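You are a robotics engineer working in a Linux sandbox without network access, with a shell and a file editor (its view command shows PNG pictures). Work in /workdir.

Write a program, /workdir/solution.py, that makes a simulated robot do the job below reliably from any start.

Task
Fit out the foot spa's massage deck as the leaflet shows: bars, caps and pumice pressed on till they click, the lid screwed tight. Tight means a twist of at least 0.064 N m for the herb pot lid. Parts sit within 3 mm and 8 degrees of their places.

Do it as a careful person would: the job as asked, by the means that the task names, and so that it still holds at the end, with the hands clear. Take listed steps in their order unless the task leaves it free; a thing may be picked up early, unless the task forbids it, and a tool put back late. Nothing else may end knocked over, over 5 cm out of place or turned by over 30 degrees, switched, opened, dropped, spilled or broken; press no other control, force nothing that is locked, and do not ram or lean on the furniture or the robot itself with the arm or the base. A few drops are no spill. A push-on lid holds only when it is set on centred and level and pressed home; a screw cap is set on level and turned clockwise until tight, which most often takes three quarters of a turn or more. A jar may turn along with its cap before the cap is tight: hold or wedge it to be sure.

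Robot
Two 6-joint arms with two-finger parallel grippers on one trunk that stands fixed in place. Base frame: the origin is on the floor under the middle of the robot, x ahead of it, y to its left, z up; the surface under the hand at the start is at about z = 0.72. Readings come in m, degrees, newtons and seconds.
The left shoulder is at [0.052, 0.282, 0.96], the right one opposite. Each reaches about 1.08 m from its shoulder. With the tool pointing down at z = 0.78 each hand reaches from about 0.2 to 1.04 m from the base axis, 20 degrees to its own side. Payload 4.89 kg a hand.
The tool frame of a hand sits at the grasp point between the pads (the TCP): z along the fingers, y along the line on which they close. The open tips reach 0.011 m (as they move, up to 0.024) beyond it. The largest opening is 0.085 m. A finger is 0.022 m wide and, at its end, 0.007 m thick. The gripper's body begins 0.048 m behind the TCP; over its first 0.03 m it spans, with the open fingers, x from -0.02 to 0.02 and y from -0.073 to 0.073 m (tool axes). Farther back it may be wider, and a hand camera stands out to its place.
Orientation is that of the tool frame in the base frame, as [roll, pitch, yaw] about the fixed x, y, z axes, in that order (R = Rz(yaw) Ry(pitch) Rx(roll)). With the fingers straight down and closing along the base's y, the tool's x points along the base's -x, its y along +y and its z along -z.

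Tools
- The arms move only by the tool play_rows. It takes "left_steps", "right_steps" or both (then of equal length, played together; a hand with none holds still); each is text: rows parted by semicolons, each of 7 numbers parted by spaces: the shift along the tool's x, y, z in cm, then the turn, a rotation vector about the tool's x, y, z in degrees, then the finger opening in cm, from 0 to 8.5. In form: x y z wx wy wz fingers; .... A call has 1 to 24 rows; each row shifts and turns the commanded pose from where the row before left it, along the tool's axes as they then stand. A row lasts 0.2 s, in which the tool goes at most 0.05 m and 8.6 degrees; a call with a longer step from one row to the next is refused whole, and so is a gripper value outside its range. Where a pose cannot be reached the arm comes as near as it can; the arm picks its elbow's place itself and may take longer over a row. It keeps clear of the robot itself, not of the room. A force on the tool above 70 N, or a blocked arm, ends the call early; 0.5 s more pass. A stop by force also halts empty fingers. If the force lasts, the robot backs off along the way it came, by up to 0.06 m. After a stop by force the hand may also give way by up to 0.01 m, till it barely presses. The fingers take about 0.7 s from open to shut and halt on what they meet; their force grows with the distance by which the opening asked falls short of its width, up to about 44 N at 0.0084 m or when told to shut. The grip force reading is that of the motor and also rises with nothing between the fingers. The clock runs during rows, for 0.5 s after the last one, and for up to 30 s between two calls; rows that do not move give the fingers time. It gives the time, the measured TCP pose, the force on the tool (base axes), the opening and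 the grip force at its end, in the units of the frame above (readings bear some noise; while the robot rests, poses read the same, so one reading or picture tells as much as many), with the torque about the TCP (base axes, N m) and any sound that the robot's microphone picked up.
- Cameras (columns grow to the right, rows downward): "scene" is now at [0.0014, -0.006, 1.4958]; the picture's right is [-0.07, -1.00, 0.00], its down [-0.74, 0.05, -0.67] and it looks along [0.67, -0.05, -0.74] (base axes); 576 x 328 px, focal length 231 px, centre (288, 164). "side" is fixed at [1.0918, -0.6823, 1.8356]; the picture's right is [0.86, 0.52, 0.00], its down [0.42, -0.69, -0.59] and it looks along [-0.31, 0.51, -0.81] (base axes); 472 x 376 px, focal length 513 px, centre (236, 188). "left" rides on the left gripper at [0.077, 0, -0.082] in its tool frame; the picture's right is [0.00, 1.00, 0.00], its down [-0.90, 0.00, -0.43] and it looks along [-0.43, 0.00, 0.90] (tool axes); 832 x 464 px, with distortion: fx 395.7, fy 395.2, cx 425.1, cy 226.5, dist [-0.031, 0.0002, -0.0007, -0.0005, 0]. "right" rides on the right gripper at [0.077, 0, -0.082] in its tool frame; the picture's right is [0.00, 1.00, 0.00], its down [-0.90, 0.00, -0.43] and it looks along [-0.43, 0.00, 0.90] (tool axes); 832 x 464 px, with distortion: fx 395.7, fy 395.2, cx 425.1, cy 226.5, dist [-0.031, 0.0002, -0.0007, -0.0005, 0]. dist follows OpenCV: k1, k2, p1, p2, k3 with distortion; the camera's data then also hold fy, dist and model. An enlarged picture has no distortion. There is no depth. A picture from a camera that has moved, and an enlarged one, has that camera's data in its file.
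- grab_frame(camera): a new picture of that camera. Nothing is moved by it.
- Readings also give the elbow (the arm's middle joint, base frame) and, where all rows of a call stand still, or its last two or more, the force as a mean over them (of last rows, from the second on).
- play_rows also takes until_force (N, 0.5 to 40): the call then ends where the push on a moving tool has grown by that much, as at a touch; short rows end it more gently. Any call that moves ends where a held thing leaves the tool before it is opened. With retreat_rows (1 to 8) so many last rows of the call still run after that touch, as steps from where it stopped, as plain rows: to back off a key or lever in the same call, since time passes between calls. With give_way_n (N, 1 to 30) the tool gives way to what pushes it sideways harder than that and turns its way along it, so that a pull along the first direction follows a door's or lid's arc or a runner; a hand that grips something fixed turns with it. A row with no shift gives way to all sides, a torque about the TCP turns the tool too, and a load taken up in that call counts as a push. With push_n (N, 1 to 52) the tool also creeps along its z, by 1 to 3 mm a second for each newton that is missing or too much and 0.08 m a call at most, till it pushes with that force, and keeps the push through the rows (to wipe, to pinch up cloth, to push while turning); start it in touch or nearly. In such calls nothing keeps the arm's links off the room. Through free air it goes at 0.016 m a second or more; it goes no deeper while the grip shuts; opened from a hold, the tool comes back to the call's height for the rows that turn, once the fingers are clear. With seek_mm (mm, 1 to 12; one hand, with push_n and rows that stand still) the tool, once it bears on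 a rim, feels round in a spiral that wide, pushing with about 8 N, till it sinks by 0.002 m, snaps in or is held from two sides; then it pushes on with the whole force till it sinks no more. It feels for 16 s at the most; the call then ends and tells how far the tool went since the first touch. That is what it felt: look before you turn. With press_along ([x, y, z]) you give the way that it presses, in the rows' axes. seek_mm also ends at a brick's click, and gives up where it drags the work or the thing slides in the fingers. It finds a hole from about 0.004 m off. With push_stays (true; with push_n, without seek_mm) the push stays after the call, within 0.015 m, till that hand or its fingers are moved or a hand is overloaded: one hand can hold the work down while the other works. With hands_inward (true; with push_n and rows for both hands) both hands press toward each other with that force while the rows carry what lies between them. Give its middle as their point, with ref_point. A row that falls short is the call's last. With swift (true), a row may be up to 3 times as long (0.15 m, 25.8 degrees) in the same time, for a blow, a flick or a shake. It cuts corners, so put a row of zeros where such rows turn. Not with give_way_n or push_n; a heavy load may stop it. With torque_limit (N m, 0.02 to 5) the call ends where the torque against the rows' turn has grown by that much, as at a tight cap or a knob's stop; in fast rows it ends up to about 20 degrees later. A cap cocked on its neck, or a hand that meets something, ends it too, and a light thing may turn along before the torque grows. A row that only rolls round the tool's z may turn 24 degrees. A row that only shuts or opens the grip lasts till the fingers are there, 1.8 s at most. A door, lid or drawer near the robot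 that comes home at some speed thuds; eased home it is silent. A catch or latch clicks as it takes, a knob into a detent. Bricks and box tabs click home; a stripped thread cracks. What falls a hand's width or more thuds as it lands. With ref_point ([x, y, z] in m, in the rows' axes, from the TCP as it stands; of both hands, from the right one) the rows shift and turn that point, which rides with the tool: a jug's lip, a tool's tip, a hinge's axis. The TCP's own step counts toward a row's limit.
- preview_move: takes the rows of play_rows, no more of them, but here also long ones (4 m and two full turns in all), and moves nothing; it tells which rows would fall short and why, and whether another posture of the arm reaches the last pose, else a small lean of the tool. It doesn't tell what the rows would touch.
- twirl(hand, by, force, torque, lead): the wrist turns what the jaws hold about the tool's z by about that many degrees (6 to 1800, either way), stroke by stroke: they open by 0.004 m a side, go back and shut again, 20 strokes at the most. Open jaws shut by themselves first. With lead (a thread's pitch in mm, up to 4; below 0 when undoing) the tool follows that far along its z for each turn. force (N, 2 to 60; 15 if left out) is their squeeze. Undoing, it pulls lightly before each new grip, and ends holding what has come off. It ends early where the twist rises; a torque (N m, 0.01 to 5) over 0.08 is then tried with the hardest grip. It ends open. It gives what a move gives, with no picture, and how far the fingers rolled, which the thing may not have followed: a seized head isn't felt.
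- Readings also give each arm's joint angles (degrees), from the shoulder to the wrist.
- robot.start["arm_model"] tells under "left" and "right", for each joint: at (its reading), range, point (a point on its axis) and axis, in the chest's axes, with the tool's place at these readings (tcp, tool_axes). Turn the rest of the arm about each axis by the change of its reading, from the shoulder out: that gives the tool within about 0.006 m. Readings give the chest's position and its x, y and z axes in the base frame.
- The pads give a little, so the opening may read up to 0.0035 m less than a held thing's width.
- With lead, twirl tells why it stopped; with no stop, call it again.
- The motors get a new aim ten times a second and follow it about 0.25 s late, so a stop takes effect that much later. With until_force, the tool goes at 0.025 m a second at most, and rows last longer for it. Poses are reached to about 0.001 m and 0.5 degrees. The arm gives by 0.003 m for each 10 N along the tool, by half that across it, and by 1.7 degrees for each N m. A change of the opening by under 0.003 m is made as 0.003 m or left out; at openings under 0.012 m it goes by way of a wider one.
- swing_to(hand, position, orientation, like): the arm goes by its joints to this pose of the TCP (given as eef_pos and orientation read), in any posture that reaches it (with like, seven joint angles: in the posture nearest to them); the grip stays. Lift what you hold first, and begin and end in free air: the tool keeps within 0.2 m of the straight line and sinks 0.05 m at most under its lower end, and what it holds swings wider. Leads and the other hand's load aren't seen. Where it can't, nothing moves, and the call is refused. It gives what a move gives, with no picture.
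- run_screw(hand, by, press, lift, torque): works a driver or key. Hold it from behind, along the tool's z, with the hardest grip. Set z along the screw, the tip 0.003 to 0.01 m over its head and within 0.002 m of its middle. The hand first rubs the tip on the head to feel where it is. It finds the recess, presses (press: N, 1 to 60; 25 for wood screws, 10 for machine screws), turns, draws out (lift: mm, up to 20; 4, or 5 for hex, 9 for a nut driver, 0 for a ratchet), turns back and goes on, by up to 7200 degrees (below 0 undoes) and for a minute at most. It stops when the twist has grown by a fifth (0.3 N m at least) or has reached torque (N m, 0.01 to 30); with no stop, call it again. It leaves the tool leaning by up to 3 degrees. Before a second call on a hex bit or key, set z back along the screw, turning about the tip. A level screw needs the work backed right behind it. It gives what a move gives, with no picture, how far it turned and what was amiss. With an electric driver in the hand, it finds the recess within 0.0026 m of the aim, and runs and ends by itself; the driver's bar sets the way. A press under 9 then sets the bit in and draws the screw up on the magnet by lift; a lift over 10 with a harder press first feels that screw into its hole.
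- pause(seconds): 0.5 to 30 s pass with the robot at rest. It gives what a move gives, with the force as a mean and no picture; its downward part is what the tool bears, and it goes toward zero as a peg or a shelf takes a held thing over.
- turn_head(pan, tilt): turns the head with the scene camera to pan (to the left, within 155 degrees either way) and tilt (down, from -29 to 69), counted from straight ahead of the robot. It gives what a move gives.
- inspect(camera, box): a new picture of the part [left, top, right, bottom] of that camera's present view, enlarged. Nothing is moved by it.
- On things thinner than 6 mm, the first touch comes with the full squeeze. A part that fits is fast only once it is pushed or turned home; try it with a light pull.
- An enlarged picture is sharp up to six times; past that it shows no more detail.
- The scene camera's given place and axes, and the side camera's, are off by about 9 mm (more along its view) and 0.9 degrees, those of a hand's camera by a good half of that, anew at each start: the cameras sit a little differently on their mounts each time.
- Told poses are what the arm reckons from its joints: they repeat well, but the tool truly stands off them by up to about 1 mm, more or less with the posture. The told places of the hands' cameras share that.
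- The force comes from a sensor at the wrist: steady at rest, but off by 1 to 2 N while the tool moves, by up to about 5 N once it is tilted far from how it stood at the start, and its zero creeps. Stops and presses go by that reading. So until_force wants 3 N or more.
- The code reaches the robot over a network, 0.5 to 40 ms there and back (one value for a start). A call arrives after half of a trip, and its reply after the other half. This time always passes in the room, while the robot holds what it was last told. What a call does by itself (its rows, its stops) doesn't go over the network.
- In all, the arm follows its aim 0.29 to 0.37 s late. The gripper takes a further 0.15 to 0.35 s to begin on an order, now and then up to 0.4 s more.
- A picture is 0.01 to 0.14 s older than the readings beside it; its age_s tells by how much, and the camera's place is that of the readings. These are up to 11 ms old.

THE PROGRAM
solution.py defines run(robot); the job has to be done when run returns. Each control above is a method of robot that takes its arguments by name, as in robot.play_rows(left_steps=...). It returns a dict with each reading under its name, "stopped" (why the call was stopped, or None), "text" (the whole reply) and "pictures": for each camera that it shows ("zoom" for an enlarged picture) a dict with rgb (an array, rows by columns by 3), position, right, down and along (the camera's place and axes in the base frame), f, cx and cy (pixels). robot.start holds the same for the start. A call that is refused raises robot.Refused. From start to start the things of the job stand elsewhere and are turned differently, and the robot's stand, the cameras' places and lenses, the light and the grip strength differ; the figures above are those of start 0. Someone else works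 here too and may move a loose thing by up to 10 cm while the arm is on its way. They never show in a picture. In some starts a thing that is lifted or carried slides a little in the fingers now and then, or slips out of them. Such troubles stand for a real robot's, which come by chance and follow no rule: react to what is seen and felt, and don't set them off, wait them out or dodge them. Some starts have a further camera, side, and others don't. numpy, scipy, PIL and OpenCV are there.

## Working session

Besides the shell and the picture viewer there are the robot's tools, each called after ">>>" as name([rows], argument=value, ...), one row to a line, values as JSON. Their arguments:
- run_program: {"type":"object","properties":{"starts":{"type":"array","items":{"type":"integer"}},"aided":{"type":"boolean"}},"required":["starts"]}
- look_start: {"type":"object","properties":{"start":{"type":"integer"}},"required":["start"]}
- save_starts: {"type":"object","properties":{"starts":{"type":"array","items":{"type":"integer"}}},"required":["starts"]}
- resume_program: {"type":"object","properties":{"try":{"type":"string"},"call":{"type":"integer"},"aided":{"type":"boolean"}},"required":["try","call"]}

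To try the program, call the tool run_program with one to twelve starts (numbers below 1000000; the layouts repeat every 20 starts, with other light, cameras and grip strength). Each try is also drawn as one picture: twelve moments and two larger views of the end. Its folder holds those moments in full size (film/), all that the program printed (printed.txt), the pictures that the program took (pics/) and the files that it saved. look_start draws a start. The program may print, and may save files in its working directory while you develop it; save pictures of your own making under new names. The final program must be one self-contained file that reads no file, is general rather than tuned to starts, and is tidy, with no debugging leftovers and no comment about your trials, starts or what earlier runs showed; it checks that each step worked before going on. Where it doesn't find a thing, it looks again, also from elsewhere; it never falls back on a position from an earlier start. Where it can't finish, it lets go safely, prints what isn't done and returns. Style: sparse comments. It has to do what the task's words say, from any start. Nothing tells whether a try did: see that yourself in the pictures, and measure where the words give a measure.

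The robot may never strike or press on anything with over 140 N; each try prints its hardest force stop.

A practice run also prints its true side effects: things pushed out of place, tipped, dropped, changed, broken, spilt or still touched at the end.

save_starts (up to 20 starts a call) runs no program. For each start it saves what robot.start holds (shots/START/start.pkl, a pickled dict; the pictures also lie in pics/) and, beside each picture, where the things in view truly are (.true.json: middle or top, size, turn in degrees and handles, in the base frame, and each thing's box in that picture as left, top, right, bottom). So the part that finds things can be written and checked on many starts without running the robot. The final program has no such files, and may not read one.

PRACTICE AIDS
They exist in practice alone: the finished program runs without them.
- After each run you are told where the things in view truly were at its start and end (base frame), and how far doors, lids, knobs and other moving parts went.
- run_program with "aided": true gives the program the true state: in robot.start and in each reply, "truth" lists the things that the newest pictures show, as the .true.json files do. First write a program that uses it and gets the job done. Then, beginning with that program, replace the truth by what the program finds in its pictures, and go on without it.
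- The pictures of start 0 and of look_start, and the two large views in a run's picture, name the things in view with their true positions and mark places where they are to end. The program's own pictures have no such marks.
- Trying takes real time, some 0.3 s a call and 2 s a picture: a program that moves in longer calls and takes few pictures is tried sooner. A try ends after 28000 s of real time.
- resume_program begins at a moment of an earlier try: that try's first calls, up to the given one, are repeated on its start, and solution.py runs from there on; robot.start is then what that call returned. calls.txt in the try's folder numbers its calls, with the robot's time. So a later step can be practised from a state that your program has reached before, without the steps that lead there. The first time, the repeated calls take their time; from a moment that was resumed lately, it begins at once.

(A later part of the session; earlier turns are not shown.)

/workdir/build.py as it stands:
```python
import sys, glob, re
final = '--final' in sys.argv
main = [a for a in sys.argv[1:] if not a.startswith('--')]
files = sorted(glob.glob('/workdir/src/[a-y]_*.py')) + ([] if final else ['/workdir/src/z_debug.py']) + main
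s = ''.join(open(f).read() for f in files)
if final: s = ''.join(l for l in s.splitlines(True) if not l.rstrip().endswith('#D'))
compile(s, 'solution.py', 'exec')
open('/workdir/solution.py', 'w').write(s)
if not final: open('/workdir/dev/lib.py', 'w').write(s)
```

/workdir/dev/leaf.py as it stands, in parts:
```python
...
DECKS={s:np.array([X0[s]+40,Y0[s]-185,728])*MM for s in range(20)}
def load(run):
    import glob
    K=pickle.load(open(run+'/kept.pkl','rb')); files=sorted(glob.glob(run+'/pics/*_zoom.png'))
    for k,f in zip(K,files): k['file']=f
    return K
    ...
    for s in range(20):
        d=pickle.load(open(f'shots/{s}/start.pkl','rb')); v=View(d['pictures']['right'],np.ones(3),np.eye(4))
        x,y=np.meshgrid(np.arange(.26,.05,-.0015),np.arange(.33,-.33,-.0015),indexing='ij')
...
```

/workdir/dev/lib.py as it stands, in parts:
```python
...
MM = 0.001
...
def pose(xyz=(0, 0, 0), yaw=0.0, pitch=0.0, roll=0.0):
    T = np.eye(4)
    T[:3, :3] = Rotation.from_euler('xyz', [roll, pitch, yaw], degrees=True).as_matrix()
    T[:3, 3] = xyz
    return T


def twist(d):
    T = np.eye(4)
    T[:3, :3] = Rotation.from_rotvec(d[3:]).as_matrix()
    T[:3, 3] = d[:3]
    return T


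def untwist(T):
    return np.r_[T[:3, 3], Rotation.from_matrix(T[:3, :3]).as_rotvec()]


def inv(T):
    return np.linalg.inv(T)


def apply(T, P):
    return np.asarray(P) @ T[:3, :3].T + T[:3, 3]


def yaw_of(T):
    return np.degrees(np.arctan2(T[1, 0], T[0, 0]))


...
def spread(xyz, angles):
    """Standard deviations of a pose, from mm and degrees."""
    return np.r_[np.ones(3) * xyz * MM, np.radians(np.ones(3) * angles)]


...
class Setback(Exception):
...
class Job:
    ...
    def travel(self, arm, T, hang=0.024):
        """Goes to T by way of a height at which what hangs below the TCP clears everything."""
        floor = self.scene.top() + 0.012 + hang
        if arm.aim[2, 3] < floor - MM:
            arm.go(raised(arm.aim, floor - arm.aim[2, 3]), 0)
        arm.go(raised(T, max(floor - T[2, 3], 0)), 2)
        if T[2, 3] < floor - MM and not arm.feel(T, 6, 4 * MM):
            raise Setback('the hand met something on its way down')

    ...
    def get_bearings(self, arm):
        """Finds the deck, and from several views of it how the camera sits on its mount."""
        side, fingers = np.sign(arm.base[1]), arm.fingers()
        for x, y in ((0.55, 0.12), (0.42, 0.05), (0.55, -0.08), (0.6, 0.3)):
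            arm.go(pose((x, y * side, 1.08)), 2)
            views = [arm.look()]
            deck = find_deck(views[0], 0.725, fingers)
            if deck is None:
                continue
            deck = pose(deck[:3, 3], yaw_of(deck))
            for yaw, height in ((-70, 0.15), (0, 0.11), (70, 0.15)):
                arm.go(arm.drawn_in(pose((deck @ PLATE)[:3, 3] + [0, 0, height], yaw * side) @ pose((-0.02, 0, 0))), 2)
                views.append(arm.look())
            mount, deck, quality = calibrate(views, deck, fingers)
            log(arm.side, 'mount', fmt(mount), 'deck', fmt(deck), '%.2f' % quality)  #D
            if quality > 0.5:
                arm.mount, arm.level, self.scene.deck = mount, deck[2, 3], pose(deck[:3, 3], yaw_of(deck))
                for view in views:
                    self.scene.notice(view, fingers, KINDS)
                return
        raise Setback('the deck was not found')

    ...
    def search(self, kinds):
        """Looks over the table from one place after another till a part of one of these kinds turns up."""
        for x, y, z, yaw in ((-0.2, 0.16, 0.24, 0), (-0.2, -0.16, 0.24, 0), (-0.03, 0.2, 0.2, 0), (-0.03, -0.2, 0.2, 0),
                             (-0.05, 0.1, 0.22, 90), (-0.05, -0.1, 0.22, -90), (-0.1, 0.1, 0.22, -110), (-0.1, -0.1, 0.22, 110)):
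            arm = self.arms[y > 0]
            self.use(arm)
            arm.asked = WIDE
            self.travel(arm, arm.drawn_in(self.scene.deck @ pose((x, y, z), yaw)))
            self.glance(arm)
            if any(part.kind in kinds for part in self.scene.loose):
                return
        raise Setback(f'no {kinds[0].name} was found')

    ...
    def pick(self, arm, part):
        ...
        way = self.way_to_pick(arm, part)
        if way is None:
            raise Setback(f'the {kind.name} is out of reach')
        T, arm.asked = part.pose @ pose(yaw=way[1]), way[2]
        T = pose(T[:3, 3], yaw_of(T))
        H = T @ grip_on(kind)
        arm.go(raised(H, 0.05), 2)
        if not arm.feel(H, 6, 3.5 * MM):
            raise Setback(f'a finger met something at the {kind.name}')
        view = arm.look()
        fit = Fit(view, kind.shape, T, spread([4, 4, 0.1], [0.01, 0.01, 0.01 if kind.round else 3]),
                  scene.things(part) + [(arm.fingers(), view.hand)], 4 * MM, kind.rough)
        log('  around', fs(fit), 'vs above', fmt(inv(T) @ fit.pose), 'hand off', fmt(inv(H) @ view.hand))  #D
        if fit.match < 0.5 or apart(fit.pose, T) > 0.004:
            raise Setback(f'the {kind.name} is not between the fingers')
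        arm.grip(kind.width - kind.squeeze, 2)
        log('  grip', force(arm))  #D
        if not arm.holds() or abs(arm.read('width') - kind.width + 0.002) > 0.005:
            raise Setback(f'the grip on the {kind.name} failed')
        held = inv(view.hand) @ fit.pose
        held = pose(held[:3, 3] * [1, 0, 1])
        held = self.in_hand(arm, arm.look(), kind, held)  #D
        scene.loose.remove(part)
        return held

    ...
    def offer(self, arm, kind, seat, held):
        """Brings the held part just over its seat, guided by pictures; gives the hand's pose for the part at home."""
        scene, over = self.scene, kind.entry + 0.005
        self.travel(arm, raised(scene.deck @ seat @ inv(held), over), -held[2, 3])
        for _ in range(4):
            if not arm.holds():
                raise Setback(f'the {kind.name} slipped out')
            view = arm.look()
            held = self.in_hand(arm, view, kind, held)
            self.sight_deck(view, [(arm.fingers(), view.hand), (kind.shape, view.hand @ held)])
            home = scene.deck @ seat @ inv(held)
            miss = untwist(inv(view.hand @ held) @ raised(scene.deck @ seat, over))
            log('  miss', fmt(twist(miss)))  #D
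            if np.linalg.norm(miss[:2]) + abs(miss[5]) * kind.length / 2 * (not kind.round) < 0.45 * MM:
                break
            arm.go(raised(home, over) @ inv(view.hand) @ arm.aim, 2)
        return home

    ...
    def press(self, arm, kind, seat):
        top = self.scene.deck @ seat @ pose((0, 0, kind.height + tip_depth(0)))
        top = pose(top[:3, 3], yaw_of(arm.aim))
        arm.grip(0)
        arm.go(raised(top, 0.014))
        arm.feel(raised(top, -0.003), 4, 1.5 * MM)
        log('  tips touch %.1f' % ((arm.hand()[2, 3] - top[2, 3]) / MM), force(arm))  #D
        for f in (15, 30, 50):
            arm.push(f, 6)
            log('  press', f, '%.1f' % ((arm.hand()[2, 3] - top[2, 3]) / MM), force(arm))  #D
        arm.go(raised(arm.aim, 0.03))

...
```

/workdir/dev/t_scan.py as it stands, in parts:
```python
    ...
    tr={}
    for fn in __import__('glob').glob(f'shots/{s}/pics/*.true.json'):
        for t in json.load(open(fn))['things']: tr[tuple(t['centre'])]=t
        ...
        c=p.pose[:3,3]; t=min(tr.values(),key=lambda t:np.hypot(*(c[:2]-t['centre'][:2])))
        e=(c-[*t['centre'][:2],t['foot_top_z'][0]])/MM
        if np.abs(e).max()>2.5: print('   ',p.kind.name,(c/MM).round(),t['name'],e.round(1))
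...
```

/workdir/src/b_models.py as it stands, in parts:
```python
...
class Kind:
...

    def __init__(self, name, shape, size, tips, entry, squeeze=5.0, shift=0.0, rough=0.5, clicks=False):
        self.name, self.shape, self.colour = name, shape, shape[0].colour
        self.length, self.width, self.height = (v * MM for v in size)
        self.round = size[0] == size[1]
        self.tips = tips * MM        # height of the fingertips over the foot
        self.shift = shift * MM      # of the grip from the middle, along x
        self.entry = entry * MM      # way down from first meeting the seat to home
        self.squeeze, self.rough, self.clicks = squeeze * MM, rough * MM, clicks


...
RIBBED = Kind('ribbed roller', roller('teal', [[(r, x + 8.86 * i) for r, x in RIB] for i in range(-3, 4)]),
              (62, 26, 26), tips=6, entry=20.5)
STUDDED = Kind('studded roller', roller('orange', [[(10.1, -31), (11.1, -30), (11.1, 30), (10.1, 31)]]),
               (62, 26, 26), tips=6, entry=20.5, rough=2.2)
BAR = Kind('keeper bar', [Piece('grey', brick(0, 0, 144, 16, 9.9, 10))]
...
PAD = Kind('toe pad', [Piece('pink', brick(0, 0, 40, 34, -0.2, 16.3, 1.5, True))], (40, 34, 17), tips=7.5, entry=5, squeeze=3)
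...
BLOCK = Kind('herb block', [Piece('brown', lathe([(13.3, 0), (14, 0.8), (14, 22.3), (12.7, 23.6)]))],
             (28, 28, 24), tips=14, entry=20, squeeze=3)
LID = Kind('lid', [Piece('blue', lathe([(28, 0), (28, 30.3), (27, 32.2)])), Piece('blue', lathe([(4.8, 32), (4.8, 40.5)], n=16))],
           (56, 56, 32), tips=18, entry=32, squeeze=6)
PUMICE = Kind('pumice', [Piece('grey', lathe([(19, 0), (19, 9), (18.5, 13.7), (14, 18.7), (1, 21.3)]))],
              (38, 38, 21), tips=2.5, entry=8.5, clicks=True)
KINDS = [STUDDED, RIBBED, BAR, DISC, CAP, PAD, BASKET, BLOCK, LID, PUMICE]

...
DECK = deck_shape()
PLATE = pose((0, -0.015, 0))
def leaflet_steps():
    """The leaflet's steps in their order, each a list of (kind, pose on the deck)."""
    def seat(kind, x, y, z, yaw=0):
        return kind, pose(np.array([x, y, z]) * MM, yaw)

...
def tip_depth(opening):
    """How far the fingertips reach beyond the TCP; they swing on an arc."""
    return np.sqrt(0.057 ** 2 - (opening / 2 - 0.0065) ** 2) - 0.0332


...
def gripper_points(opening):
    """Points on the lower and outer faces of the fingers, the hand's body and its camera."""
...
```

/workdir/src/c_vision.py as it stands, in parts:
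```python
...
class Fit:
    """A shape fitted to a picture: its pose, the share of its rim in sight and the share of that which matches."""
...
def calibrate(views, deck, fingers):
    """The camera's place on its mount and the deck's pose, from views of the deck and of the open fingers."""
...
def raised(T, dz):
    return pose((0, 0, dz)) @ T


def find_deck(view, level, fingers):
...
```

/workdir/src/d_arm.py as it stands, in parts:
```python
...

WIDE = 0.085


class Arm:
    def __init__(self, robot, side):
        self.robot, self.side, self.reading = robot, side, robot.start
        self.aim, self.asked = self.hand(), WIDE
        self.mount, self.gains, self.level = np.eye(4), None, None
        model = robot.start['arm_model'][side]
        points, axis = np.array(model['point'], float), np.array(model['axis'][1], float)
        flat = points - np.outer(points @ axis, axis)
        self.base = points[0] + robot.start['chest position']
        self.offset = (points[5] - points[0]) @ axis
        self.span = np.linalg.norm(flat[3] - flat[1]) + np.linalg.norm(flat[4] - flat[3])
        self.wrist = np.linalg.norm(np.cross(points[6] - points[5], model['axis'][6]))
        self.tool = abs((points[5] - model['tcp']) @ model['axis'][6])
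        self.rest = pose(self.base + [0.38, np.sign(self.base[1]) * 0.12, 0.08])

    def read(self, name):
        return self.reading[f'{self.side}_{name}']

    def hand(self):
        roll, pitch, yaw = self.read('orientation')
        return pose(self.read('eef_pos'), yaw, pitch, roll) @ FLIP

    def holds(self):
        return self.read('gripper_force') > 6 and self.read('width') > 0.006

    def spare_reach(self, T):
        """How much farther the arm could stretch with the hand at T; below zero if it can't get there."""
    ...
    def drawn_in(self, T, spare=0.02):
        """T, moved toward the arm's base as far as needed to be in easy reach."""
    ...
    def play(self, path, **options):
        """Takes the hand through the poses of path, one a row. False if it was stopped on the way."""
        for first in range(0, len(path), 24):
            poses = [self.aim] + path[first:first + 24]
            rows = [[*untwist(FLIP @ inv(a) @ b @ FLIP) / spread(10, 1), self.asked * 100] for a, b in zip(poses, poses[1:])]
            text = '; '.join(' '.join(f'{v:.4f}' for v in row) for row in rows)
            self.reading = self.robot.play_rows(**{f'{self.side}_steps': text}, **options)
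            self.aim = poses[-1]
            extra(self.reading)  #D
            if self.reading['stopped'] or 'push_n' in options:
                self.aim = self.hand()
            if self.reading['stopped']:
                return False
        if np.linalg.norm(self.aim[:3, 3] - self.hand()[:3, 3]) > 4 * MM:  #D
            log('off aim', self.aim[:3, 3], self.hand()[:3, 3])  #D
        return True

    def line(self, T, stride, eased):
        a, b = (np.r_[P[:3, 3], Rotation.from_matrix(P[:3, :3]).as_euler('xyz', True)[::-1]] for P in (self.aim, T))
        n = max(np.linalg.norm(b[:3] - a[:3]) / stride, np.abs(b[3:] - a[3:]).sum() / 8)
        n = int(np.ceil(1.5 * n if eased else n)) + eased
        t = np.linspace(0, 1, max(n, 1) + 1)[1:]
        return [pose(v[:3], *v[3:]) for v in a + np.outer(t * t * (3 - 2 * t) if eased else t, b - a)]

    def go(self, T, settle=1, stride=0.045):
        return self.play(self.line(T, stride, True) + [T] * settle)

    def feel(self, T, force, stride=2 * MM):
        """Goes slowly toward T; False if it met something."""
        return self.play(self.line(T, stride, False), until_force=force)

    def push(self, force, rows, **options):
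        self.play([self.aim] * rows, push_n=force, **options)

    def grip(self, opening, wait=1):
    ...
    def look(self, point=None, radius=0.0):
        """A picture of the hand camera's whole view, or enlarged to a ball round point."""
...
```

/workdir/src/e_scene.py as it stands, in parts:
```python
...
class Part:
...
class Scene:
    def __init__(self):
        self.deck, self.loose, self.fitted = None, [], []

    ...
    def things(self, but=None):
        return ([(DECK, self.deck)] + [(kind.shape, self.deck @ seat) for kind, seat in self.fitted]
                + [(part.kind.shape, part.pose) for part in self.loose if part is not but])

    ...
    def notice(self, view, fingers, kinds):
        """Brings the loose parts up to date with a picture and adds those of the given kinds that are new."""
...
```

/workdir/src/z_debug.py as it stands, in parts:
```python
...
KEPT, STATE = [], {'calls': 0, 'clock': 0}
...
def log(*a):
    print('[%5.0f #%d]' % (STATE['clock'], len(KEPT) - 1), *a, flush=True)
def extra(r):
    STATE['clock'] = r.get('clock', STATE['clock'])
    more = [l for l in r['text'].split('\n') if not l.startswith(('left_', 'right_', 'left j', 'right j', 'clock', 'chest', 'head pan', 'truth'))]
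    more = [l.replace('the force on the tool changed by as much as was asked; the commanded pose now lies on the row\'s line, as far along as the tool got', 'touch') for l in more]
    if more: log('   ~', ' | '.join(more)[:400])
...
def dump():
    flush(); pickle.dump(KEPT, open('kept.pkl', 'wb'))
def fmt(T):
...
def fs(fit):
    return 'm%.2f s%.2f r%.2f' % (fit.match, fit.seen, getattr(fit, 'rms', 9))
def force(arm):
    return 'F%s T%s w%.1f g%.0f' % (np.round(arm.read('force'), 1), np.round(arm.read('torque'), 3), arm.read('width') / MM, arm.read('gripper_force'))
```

View /workdir/pics/m1.png

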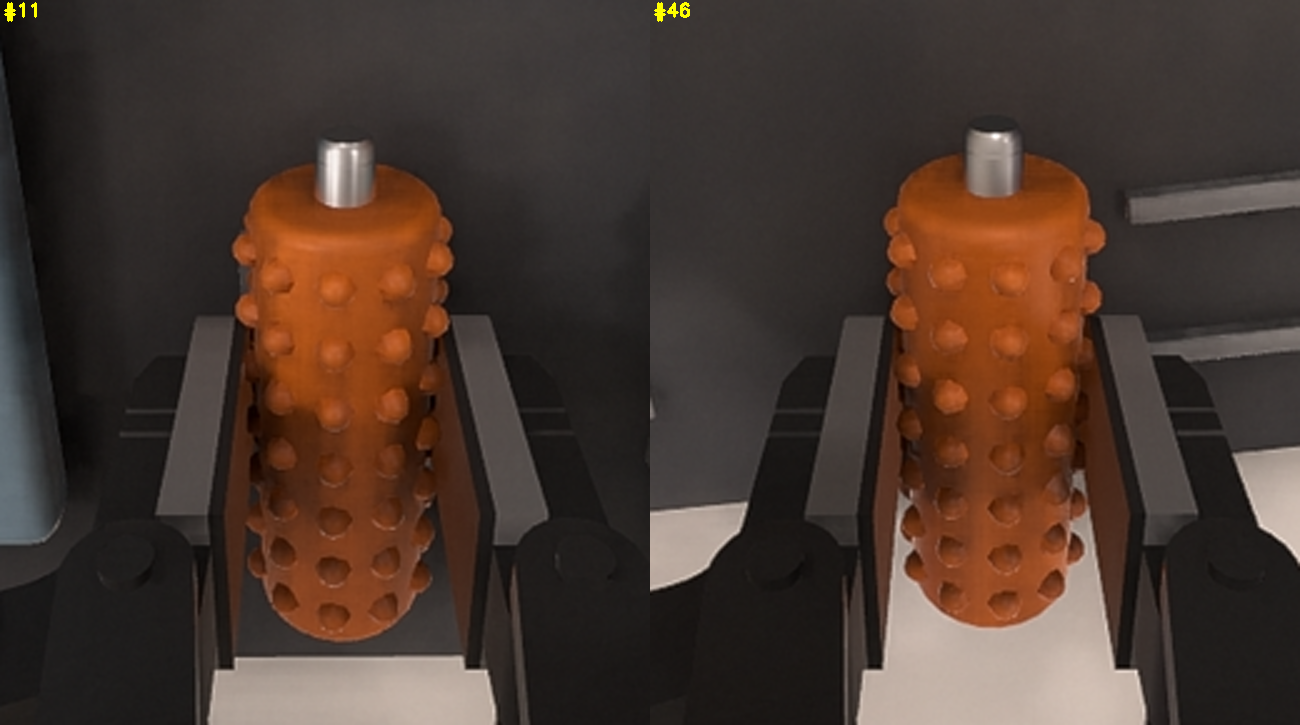

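```bash
cd /workdir && python3 - <<'E'
s=open('src/b_models.py').read()
s=s.replace("[[(10.1, -31), (11.1, -30), (11.1, 30), (10.1, 31)]]),\n               (62, 26, 26), tips=6, entry=20.5, rough=2.2)","[[(10.1, -31), (11.1, -30), (12.6, -26), (12.6, 26), (11.1, 30), (10.1, 31)]]),\n               (62, 26, 26), tips=6, entry=20.5, rough=1.6)")
open('src/b_models.py','w').write(s)
s=open('src/d_arm.py').read()
a=s.index("        if np.linalg.norm(self.aim[:3, 3] - self.hand()[:3, 3]) > 4 * MM:"); b=s.index("        return True\n",a)
s=s[:a]+s[b:]
s=s.replace("""            if self.reading['stopped'] or 'push_n' in options:
                self.aim = self.hand()
            if self.reading['stopped']:
                return False
""","""            if self.reading['stopped']:
                self.aim = self.hand()
                return False
""")
s=s.replace("""    def go(self, T, settle=1, stride=0.045):
        return self.play(self.line(T, stride, True) + [T] * settle)
""","""    def go(self, T, settle=2, stride=0.045):
        \"\"\"Goes to T through free air. At rest there, the reading tells how far the aim has drifted.\"\"\"
        for _ in range(2):
            if not self.play(self.line(T, stride, True) + [T] * settle):
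                raise Setback(f'the {self.side} arm was stopped on its way')
            drift = untwist(inv(T) @ self.hand()) * (settle >= 2)
            if np.abs(drift / spread(2, 1.2)).max() < 1:
                self.aim = T @ twist(drift / 2)
                return
            log('off aim', fmt(twist(drift)))  #D
            self.aim = self.hand()
""")
s=s.replace("""        self.play([self.aim] * rows, push_n=force, **options)
""","""        \"\"\"Presses down with this force and eases off again; gives the height that the hand came to.\"\"\"
        self.play([self.aim] * rows, push_n=force, **options)
        T, give = self.hand(), GIVE * max(self.read('force')[2] - 1, 0)
        log('   push', force, forces(self))  #D
        self.aim = raised(T, -give)
        self.play(self.line(T, 4 * MM, False) + [T])
        log('   eased', forces(self))  #D
        return T[2, 3]
""")
s=s.replace("WIDE = 0.085\n","WIDE = 0.085\nGIVE = 0.0005   # m by which the aim lies beyond the hand for each newton of push\n\n\nclass Setback(Exception):\n    pass\n")
s=s.replace("self.aim, self.asked = self.hand(), WIDE","self.aim, self.asked, self.load = self.hand(), WIDE, None")
open('src/d_arm.py','w').write(s)
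s=open('src/z_debug.py').read()
s=s.replace("def force(arm)","def forces(arm)")
s=s.replace("print('[%5.0f #%d]' % (STATE['clock'], len(KEPT) - 1)","print('[%4.0f c%d #%d]' % (STATE['clock'], STATE['calls'] + len(KEPT), len(KEPT) - 1)")
s=s.replace("    STATE['clock'] = r.get('clock', STATE['clock'])\n","    STATE['clock'] = r.get('clock', STATE['clock']); STATE['calls'] += 1\n")
open('src/z_debug.py','w').write(s)
E
cat > src/f_job.py <<'E'


# ---------------------------------------------------------------- the job

def grips_on(kind, for_seating):
    """(cost, the hand's pose in the part's frame, the width gripped), the best first."""
    def grip(cost, shift=0.0, rise=0.0, pitch=0, across=False):
        width = kind.length if across else kind.width
        return (cost, pose((shift, 0, kind.tips + rise), 90 * across, pitch) @ pose((0, 0, tip_depth(width))), width)

    rise = kind.height - kind.tips - (0.013 if kind in ROLLERS else 0.003)
    grips = [grip(0, kind.shift), grip(3, kind.shift, min(rise, 0.005))]
    if not for_seating:
        grips = [grip(0), grip(2, pitch=-20), grip(3, rise=rise), grip(4, rise=rise, pitch=-20)]
        grips += [grip(3, k * kind.length / 4) for k in (-1, 1) if kind.length > 0.06]
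        grips += [grip(1, across=True)] * (kind is PAD)
    return grips


def turns_of(kind):
    return range(0, 360, 15) if kind.round else (0, 180)


def apart(A, B):
    return np.linalg.norm(A[:2, 3] - B[:2, 3])


def upright(T):
    return pose(T[:3, 3], yaw_of(T))


class Job:
    def __init__(self, robot):
        self.robot, self.scene = robot, Scene()
        self.arms = [Arm(robot, side) for side in ('right', 'left')]
        STATE['ctx'] = lambda: (self.scene.deck, [(p.kind.name, p.pose) for p in self.scene.loose], [(k.name, s) for k, s in self.scene.fitted])  #D

    # ------------------------------------------------------------ getting about and looking

    def travel(self, arm, T):
        """Goes to T by way of a height at which the fingers and their load clear everything."""
        hang = 0.024
        if arm.load:
            hang = max(hang, -min(apply(arm.load.pose, piece.points)[:, 2].min() for piece in arm.load.kind.shape))
        floor = self.scene.top() + 0.01 + hang
        if arm.aim[2, 3] < floor - 0.005:
            arm.go(raised(arm.aim, floor - arm.aim[2, 3]), 0)
        arm.go(raised(T, max(floor - T[2, 3], 0)))
        if T[2, 3] < floor - MM and not arm.feel(T, 6, 4 * MM):
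            raise Setback('the hand met something on its way down')

    def park(self, arm):
        if apart(arm.aim, arm.rest) > 0.01:
            if self.scene.deck is None:
                arm.go(arm.rest)
            else:
                self.travel(arm, arm.rest)

    def use(self, arm):
        for other in self.arms:
            if other is not arm:
                self.park(other)
        if arm.level is None:
            self.get_bearings(arm)
        self.scene.deck[2, 3] = arm.level

    def get_bearings(self, arm):
        """Finds the deck, and from several views of it how the camera sits on its mount."""
        side, fingers = np.sign(arm.base[1]), arm.fingers()
        for x, y in ((0.55, 0.12), (0.42, 0.05), (0.55, -0.08), (0.6, 0.3)):
            arm.go(pose((x, y * side, 1.08)))
            views = [arm.look()]
            deck = find_deck(views[0], 0.725, fingers)
            if deck is None:
                continue
            deck = upright(deck)
            for yaw, height in ((-70, 0.15), (0, 0.11), (70, 0.15)):
                arm.go(arm.drawn_in(pose((deck @ PLATE)[:3, 3] + [0, 0, height], yaw * side) @ pose((-0.02, 0, 0))))
                views.append(arm.look())
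            mount, deck, quality = calibrate(views, deck, fingers)
            log(arm.side, 'mount', fmt(mount), 'deck', fmt(deck), '%.2f' % quality)  #D
            if quality > 0.5:
                arm.mount, arm.level, self.scene.deck = mount, deck[2, 3], upright(deck)
                for view in views:
                    self.scene.notice(view, fingers, KINDS)
                return
        raise Setback('the deck was not found')

    def glance(self, arm, kinds=KINDS):
        view = arm.look()
        self.scene.notice(view, arm.fingers(), kinds)
        return view

    def search(self, kinds):
        """Looks over the table from one place after another till a part of one of these kinds turns up."""
        for x, y, z, yaw in ((-0.2, 0.16, 0.24, 0), (-0.2, -0.16, 0.24, 0), (-0.03, -0.2, 0.2, 0), (-0.03, 0.2, 0.2, 0),
                             (-0.05, 0.1, 0.22, 90), (-0.1, 0.1, 0.22, -110), (-0.05, -0.1, 0.22, -90), (-0.1, -0.1, 0.22, 110)):
            arm = self.arms[y > 0]
            self.use(arm)
            arm.asked = WIDE
            self.travel(arm, arm.drawn_in(self.scene.deck @ pose((x, y, z), yaw)))
            self.glance(arm)
            if any(part.kind in kinds for part in self.scene.loose):
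                return
        raise Setback(f'no {kinds[0].name} was found')

    # ------------------------------------------------------------ choosing

    def stance(self, arm, kind, T, grip, margins=(9, 6, 4, 2.5), but=None):
        """(score, turn, opening) of the best way to stand about a part at T; the score is below zero if it is tight."""
        best = (-np.inf, 0, WIDE)
        for turn in turns_of(kind):
            H = T @ pose(yaw=turn) @ grip[1]
            spare = min(arm.spare_reach(H), arm.spare_reach(raised(H, 0.07)))
            for margin in margins if spare > 0.003 else ():
                opening = min(grip[2] + 2 * margin * MM, WIDE)
                room = self.scene.room(apply(H, gripper_points(opening)), but) / MM
                score = 5 + min(room, margin - 1, 6) - 20 * (room < 0.3) + 100 * min(spare, 0.03) - abs(yaw_of(H)) / 90
                best = max(best, (score, turn, opening))
                if room > margin - 1:
                    break
        return best

    def seating_score(self, arm, kind, seat, grip):
        score = self.stance(arm, kind, self.scene.deck @ seat, grip, (3,))[0]
        return max(score, 0) if np.isfinite(score) else score

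    def choose(self, seats):
        """The best (score, arm, part, grip, number of the seat) for taking a part straight to its seat."""
        options = []
        for arm in self.arms:
            busy = apart(arm.aim, arm.rest) > 0.01
            for part in self.scene.loose:
                mine = [i for i, (kind, _) in enumerate(seats) if kind is part.kind]
                for grip in grips_on(part.kind, True) if mine else ():
                    score = self.stance(arm, part.kind, part.pose, grip, but=part)[0] - grip[0]
                    if score > 0:
                        options += [(score + self.seating_score(arm, *seats[i], grip) + 3 * busy - 0.3 * i, arm, part, grip, i)
                                    for i in mine]
                    if score > 8:
                        break
        return max((option for option in options if option[0] > 0), key=lambda option: option[0], default=None)

    def free_spot(self, arm, part, grip, takers):
        """(score, pose) of a clear place on the mat where this arm can put the part and one of takers can take it."""
        kind, scene = part.kind, self.scene
        spots = [scene.deck @ pose((x, y, 0), yaw) for x in np.arange(-0.19, 0.11, 0.02) for y in np.arange(-0.3, 0.31, 0.02)
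                 for yaw in ((0,) if kind.round else (0, 90)) if x < -0.11 or y < -0.19]
        spots += [upright(T) for other, T in scene.vacated if other.length == kind.length]
        body = np.array([(a * (kind.length + 0.015 * (kind in ROLLERS)), b * kind.width, 0.007)
                         for a in np.linspace(-0.5, 0.5, 7) for b in (-0.5, 0, 0.5)])
        spots = [T for T in spots if apply(inv(scene.deck) @ T, body)[:, 0].min() > -0.212
                 and min(arm.spare_reach(pose(T[:3, 3] + [0, 0, 0.1])), max(a.spare_reach(pose(T[:3, 3] + [0, 0, 0.1])) for a in takers)) > 0.005]
        rooms = [scene.room(apply(T, body), part, 0.025) - 0.03 * apart(T, part.pose) for T in spots]
        best = (-np.inf, None)
        for i in np.argsort(rooms)[::-1][:10]:
            put, turn, _ = self.stance(arm, kind, spots[i], grip, (4,), part)
            take = max(self.stance(taker, kind, spots[i], grips_on(kind, True)[0], but=part)[0] for taker in takers)
            score = min(put, take) + rooms[i] / MM / 2
            if score > best[0]:
                best = (score, spots[i] @ pose(yaw=turn))
        return best

    def takers(self, kind, seats):
        return [arm for arm in self.arms
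                if any(k is kind and self.seating_score(arm, k, seat, grips_on(k, True)[0]) >= 0 for k, seat in seats)]

    def shift_one(self, seats):
        """Moves a part that is hemmed in, or out of reach for the arm that has to seat it, to a better place."""
        options = [(self.stance(arm, part.kind, part.pose, grip, but=part)[0] - grip[0], arm, part, grip)
                   for part in self.scene.loose if any(part.kind is kind for kind, _ in seats)
                   for arm in self.arms for grip in grips_on(part.kind, False)]
        for score, arm, part, grip in sorted(options, key=lambda option: -option[0]):
            takers = self.takers(part.kind, seats)
            spot = self.free_spot(arm, part, grip, takers)[1] if takers and np.isfinite(score) else None
            if spot is not None:
                log('== shift', arm.side, part.kind.name, '%.1f' % score, fmt(part.pose), fmt(grip[1]), '->', fmt(spot))  #D
                self.pick(arm, part, grip, score > 0)
                return self.put_down(arm, spot)
        raise Setback(f'no {seats[0][0].name} is within reach')

    # ------------------------------------------------------------ taking a part

    def pick(self, arm, part, grip, needs_room=True):
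        kind, scene = part.kind, self.scene
        self.use(arm)
        _, turn, arm.asked = self.stance(arm, kind, part.pose, grip, but=part)
        before = part.pose
        self.travel(arm, arm.drawn_in(raised(part.pose @ pose(yaw=turn) @ grip[1], 0.065) @ pose((0.015, 0, 0)), 0.003))
        self.glance(arm)
        if part not in scene.loose or apart(before, part.pose) > 0.012:
            raise Setback(f'the {kind.name} is not where it was')
        score, turn, arm.asked = self.stance(arm, kind, part.pose, grip, but=part)
        log('look', fmt(part.pose), '%.1f' % score, turn, arm.asked)  #D
        if score < (0 if needs_room else -100):
            raise Setback(f'there is no room to take the {kind.name}')
        T = upright(part.pose @ pose(yaw=turn))
        H = T @ grip[1]
        arm.go(raised(H, 0.05))
        if not arm.play(arm.line(H, 4 * MM, False) + [H], until_force=6):
            raise Setback(f'a finger met something at the {kind.name}')
        view = arm.look()
        fit = Fit(view, kind.shape, T, spread([4, 4, 0.1], [0.01, 0.01, 0.01 if kind.round else 3]),
                  scene.things(part) + [(arm.fingers(), view.hand)], 4 * MM, kind.rough)
        log('  around', fs(fit), 'vs above', fmt(inv(T) @ fit.pose), 'hand off', fmt(inv(H) @ view.hand))  #D
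        if fit.match < 0.5 or apart(fit.pose, T) > 0.004:
            raise Setback(f'the {kind.name} is not between the fingers')
        arm.grip(grip[2] - kind.squeeze, 2)
        log('  grip', forces(arm))  #D
        if not arm.holds() or abs(arm.read('width') - grip[2] + 0.001) > 0.004:
            raise Setback(f'the grip on the {kind.name} failed')
        scene.loose.remove(part)
        scene.vacated.append((kind, part.pose))
        part.pose = pose((inv(view.hand @ grip[1].T.T @ inv(grip[1])) @ fit.pose)[:3, 3] * [1, 0, 1]) @ pose(inv(grip[1])[:3, 3] * 0)
        part.pose[:3, :3] = grip[1][:3, :3].T
        arm.load = part
        log('  load', fmt(part.pose))  #D
        self.in_hand(arm, arm.look())  #D

    def in_hand(self, arm, view):
        kind, held = arm.load.kind, arm.load.pose
        others = [(arm.fingers(), view.hand)]
        turn = 0.01 if kind.round else 1
        fit = Fit(view, kind.shape, view.hand @ held, spread([3, 1, 0.05], [0.1, 0.1, turn]), others, 3 * MM, kind.rough)
        free = Fit(view, kind.shape, fit.pose, spread([5, 1, 5], [1, 8, turn]), others, 3 * MM, kind.rough)  #D
        log('  held', fs(fit), fmt(inv(view.hand) @ fit.pose), 'free', fs(free), fmt(inv(view.hand) @ free.pose))  #D
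        return inv(view.hand) @ fit.pose

    def let_go(self, arm, margin=3 * MM):
        arm.load = None
        arm.grip(arm.read('width') + 0.001 + 2 * margin, 2)
        arm.go(raised(arm.aim, 0.05), 0)

    def put_down(self, arm, spot):
        part = arm.load
        H = spot @ inv(part.pose)
        self.travel(arm, raised(H, 0.012))
        arm.feel(raised(H, -0.012), 4, 1.5 * MM)
        part.pose = spot
        self.let_go(arm, 4 * MM)
        self.scene.loose.append(part)

    # ------------------------------------------------------------ seating it

    def sight_deck(self, view, others):
        scene = self.scene
        others = others + scene.things()[1:]
        fit = Fit(view, DECK, scene.deck, spread([2, 2, 0.05], [0.01, 0.01, 0.3]), others, 3 * MM)
        log('  deck', fs(fit), fmt(fit.pose))  #D
        if fit.match > 0.4:
            scene.deck = upright(fit.pose)

    def offer(self, arm, seat):
        """Brings the held part just over its seat, guided by pictures; gives the hand's pose for the part at home."""
        scene, part = self.scene, arm.load
        kind, over = part.kind, part.kind.entry + 0.005
        self.travel(arm, raised(scene.deck @ seat @ inv(part.pose), over))
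        for _ in range(3):
            if not arm.holds():
                raise Setback(f'the {kind.name} slipped out')
            view = arm.look()
            part.pose = self.in_hand(arm, view)
            self.sight_deck(view, [(arm.fingers(), view.hand), (kind.shape, view.hand @ part.pose)])
            home = scene.deck @ seat @ inv(part.pose)
            miss = untwist(inv(view.hand @ part.pose) @ raised(scene.deck @ seat, over))
            log('  miss', fmt(twist(miss)))  #D
            arm.go(raised(home, over))
            if np.linalg.norm(miss[:2]) + abs(miss[5]) * kind.length / 2 * (not kind.round) < 1.5 * MM:
                break
        return home

    def press(self, arm, kind, seat):
        top = self.scene.deck @ seat @ pose((0, 0, kind.height + tip_depth(0)))
        top = pose(top[:3, 3], yaw_of(arm.aim))
        arm.grip(0)
        arm.go(raised(top, 0.014))
        arm.feel(raised(top, -0.003), 4, 1.5 * MM)
        log('  tips touch %.1f' % ((arm.hand()[2, 3] - top[2, 3]) / MM), forces(arm))  #D
        for f in (30, 50):
            z = arm.push(f, 6)
            log('  press', f, '%.1f' % ((z - top[2, 3]) / MM))  #D
        arm.go(raised(arm.aim, 0.03), 0)

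    def screw(self, arm, home):
        for _ in range(2):
            arm.reading = self.robot.twirl(hand=arm.side, by=720, force=20, torque=0.1, lead=3)
            arm.aim = arm.hand()
            arm.asked = arm.read('width')
            extra(arm.reading)  #D
            log('  twirl', fmt(inv(home) @ arm.hand()), forces(arm))  #D

    def confirm(self, arm, kind, seat):
        scene = self.scene
        arm.asked = WIDE
        H = scene.deck @ seat
        self.travel(arm, arm.drawn_in(pose(H[:3, 3] + [0, 0, 0.11], yaw_of(arm.aim)), 0.003))
        view = self.glance(arm, [])
        others = [(arm.fingers(), view.hand)]
        self.sight_deck(view, others + [(kind.shape, H)])
        fit = Fit(view, kind.shape, scene.deck @ seat, spread([3, 3, 3], [2, 2, 0.01 if kind.round else 2]), others + scene.things(), 4 * MM, kind.rough)
        log('  seated', fs(fit), fmt(inv(scene.deck @ seat) @ fit.pose))  #D

    def fit_part(self, arm, part, grip, seat):
        kind = part.kind
        log('==', arm.side, kind.name, fmt(part.pose), '->', fmt(seat), grip[0])  #D
        self.pick(arm, part, grip)
        home = self.offer(arm, seat @ pose(yaw=self.stance(arm, kind, self.scene.deck @ seat, grip, (3,))[1]))
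        arm.feel(raised(home, -0.003 - 0.008 * (kind in (LID, PUMICE))), 4, 1.5 * MM)
        log('  gap', fmt(inv(home) @ arm.hand()), forces(arm))  #D
        if kind is LID:
            self.screw(arm, home)
        self.let_go(arm)
        if kind.clicks:
            self.press(arm, kind, seat)
        self.confirm(arm, kind, seat)
        self.scene.fitted.append((kind, seat))

    def recover(self):
        for arm in self.arms:
            if apart(arm.aim, arm.rest) > 0.01:
                if arm.load and arm.holds():
                    part = arm.load
                    grip = (0, inv(part.pose), part.kind.width)
                    self.put_down(arm, self.free_spot(arm, Part(part.kind, arm.aim), grip, self.arms)[1])
                elif arm.asked < arm.read('width') or arm.load:
                    self.let_go(arm)
                T = upright(arm.aim)
                T[2, 3] = self.scene.level + 0.16
                arm.go(raised(arm.aim, T[2, 3] - arm.aim[2, 3]), 0)
                arm.asked = WIDE
                arm.go(arm.drawn_in(T @ pose((-0.02, 0, 0))))
                self.glance(arm)

    def fit_out(self):
        self.use(self.arms[0])
        self.use(self.arms[1])
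        for seats in leaflet_steps():
            tries = 3 * len(seats) + 4
            while seats:
                tries -= 1
                if tries < 0:
                    return
                try:
                    choice = self.choose(seats)
                    if choice:
                        _, arm, part, grip, i = choice
                        self.fit_part(arm, part, grip, seats[i][1])
                        del seats[i]
                    elif any(part.kind is kind for part in self.scene.loose for kind, _ in seats):
                        self.shift_one(seats)
                    else:
                        self.search([kind for kind, _ in seats])
                except Setback as setback:
                    log('SETBACK', setback)  #D
                    self.recover()


def run(robot):
    job = Job(robot)
    try:
        job.fit_out()
        for arm in job.arms:
            job.park(arm)
    finally:  #D
        dump()  #D
E
python3 - <<'E'
s=open('/workdir/src/f_job.py').read()
s=s.replace("""        part.pose = pose((inv(view.hand @ grip[1].T.T @ inv(grip[1])) @ fit.pose)[:3, 3] * [1, 0, 1]) @ pose(inv(grip[1])[:3, 3] * 0)
        part.pose[:3, :3] = grip[1][:3, :3].T
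""","""        part.pose = inv(grip[1])
        part.pose[:3, 3] = apply(inv(view.hand), fit.pose[:3, 3]) * [1, 0, 1]
""")
open('/workdir/src/f_job.py','w').write(s)
s=open('/workdir/src/e_scene.py').read()
s=s.replace("self.deck, self.loose, self.fitted = None, [], []","self.deck, self.loose, self.fitted, self.vacated = None, [], [], []")
open('/workdir/src/e_scene.py','w').write(s)
s=open('/workdir/src/b_models.py').read()
s=s.replace("KINDS = [","ROLLERS = (STUDDED, RIBBED)\nKINDS = [")
open('/workdir/src/b_models.py','w').write(s)
E
python3 build.py
cat > dev/t_plan.py <<'E'
import sys,time; sys.path.insert(0,'dev')
from leaf import *
import glob
class R: pass
NAMES={k.name:k for k in KINDS}; NAMES['pressed herb block']=BLOCK
for s in [int(a) for a in sys.argv[1:]] or range(20):
    r=R(); r.start=pickle.load(open(f'shots/{s}/start.pkl','rb')); job=Job(r); sc=job.scene; sc.deck=pose(DECKS[s])
    for a in job.arms: a.aim=a.rest
    tr={}
    for fn in glob.glob(f'shots/{s}/pics/*.true.json'):
        for t in json.load(open(fn))['things']: tr[tuple(t['centre'])]=t
    for t in tr.values():
        k=NAMES[t['name']]; sc.loose.append(Part(k,pose([*t['centre'][:2],t['foot_top_z'][0]],t['yaw']+90*(k in ROLLERS))))
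    o=[]; t0=time.time()
    def pick(arm,part,grip,room): sc.loose.remove(part); sc.vacated.append((part.kind,part.pose)); arm.load=part; o.append(f'SHIFT{grip[0]}{arm.side[0]}')
    def put(arm,spot): arm.load.pose=spot; sc.loose.append(arm.load); o.append(str(((spot[:2,3]-DECKS[s][:2])/MM).round()))
    job.pick,job.put_down=pick,put
    import lib; lib.log=lambda *a:None
    for seats in leaflet_steps():
        n=0
        while seats and n<12:
            n+=1; c=job.choose(seats)
            if c:
                sco,arm,part,grip,i=c; sc.loose.remove(part); sc.vacated.append((part.kind,part.pose)); 
                o.append(f'{arm.side[0]}:{part.kind.name.split()[-1][:3]}{sco:.0f}'+('^' if grip[0] else '')+('!' if job.stance(arm,part.kind,sc.deck@seats[i][1],grip,(3,))[0]<0 else ''))
                sc.fitted.append(seats.pop(i))
                for a in job.arms: a.aim=part.pose if a is arm else a.rest
            elif any(p.kind is k for p in sc.loose for k,_ in seats):
                try: job.shift_one(seats)
                except Setback as e: o.append(str(e)); break
            else: sc.fitted+=seats; break
    print(s,'%.0fs'%(time.time()-t0),*o)
E
python3 dev/t_plan.py
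```

```text
0 2s l:rol24 l:rol27 l:rol27 l:rol27 l:rol26 l:rol26 l:bar25 l:bar25 l:bar25 l:dis27 l:dis27 l:cap27 l:pad24 r:pad23 r:bas27 r:blo17!
1 2s l:rol24 l:rol27 l:rol26 l:rol26 l:rol26 l:rol25 l:bar25 l:bar25 l:bar23 l:dis27 l:dis27 l:cap27 r:pad22 r:pad25 r:bas27 r:blo17!
2 2s r:rol24 r:rol27 r:rol27 r:rol26 r:rol26 l:rol24 l:bar24 l:bar22 r:bar22 r:dis27 r:dis27 r:cap27 r:pad26 r:pad25 r:bas27 r:blo17!
3 2s r:rol24 r:rol27 r:rol27 r:rol27 r:rol27 r:rol25 r:bar25 r:bar25 r:bar25 r:dis27 r:dis27 r:cap27 r:pad26 r:pad26 r:bas27 r:blo17!
4 2s r:rol24 r:rol27 r:rol27 r:rol27 r:rol27 r:rol27 r:bar25 r:bar25 r:bar25 r:dis27 r:dis27 r:cap27 r:pad25 r:pad25 r:bas27 r:blo17!
5 2s r:rol24 r:rol27 r:rol27 r:rol27 r:rol27 l:rol23 l:bar25 l:bar25 l:bar23 l:dis27 l:dis27 l:cap27 r:pad23 r:pad25 r:bas27 r:blo17!
6 2s r:rol24 r:rol27 r:rol27 r:rol27 r:rol26 l:rol24 l:bar25 l:bar25 l:bar25 l:dis27 l:dis27 l:cap27 r:pad23 r:pad25 r:bas27 r:blo17!
7 2s l:rol24 l:rol27 l:rol27 l:rol27 l:rol27 l:rol27 l:bar25 l:bar25 l:bar25 l:dis27 l:dis27 l:cap27 l:pad24 r:pad23 r:bas27 r:blo17!
8 2s l:rol24 l:rol27 l:rol27 l:rol27 l:rol27 l:rol27 l:bar25 l:bar25 l:bar25 l:dis27 l:dis27 l:cap27 r:pad23 r:pad25 r:bas27 r:blo17!
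9 2s l:rol24 l:rol27 l:rol27 l:rol26 l:rol26 l:rol26 l:bar25 l:bar25 l:bar25 l:dis27 l:dis27 l:cap27 l:pad26 r:pad22 r:bas27 r:blo17!
10 2s l:rol23 l:rol26 l:rol26 l:rol26 l:rol25 r:rol24 r:bar25 r:bar25 r:bar25 r:dis27 l:dis24 l:cap27 l:pad25 r:pad22 r:bas27 r:blo17!
11 2s r:rol24 r:rol26 r:rol26 l:rol23 l:rol25 SHIFT0l [-40. 245.] r:rol24 r:bar25 r:bar25 r:bar25 r:dis27 r:dis27 r:cap27 r:pad26 r:pad25 r:bas27 r:blo17!
12 2s r:rol24 r:rol27 r:rol27 r:rol27 r:rol27 r:rol27 r:bar25 r:bar25 r:bar25 r:dis27 r:dis27 r:cap27 r:pad26 r:pad25 r:bas27 r:blo17!
13 2s r:rol24 r:rol27 r:rol27 r:rol27 r:rol26 r:rol26 r:bar25 r:bar25 r:bar25 r:dis27 r:dis27 r:cap27 r:pad26 r:pad25 r:bas27 r:blo17!
14 2s l:rol24 l:rol27 l:rol27 l:rol27 l:rol27 l:rol26 l:bar25 l:bar25 l:bar25 l:dis27 l:dis27 l:cap27 r:pad23 r:pad26 r:bas27 r:blo17!
15 2s r:rol24 r:rol26 r:rol26 r:rol25 l:rol24 l:rol27 l:bar25 l:bar25 r:bar22 r:dis27 r:dis27 r:cap27 r:pad26 r:pad25 r:bas27 r:blo17!
16 2s l:rol24 l:rol27 l:rol27 l:rol27 l:rol27 l:rol27 l:bar25 l:bar25 l:bar25 l:dis27 l:dis27 l:cap27 r:pad23 r:pad24 r:bas27 r:blo17!
17 2s r:rol24 r:rol27 r:rol27 r:rol27 r:rol27 l:rol24 l:bar25 l:bar25 r:bar22 r:dis27 r:dis27 r:cap27 r:pad25 r:pad25 r:bas27 r:blo17!
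18 2s r:rol24 r:rol27 r:rol26 r:rol27 r:rol26 l:rol24 l:bar25 l:bar25 l:bar25 l:dis27 l:dis27 l:cap27 r:pad23 r:pad26 r:bas27 r:blo17!
19 1s l:rol23 l:rol26 l:rol26 l:rol26 l:rol25 r:rol24 r:bar25 r:bar25 r:bar25 r:dis27 l:dis24 l:cap27 r:pad23 r:pad26 r:bas27 r:blo17!
```

```bash
cd /workdir && python3 - <<'E'
s=open('src/b_models.py').read()
s=s.replace("(28, 28, 24), tips=14, entry=20, squeeze=3)","(28, 28, 24), tips=18, entry=20, squeeze=3, drop=2.8)")
s=s.replace("rough=0.5, clicks=False):","rough=0.5, drop=0.0, clicks=False):")
s=s.replace("        self.squeeze, self.rough","        self.drop = drop * MM        # way that it sinks by itself where the fingers can't follow\n        self.squeeze, self.rough")
open('src/b_models.py','w').write(s)
s=open('src/f_job.py').read()
s=s.replace("arm.feel(raised(home, -0.003 - 0.008 * (kind in (LID, PUMICE))), 4, 1.5 * MM)","arm.feel(raised(home, kind.drop or -0.003 - 0.008 * (kind in (LID, PUMICE))), 4, 1.5 * MM)")
s=s.replace("score = self.stance(arm, kind, self.scene.deck @ seat, grip, (3,))[0]","score = self.stance(arm, kind, raised(self.scene.deck @ seat, kind.drop), grip, (3,))[0]")
open('src/f_job.py','w').write(s)
E
python3 build.py
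```

```text
(no output)
```

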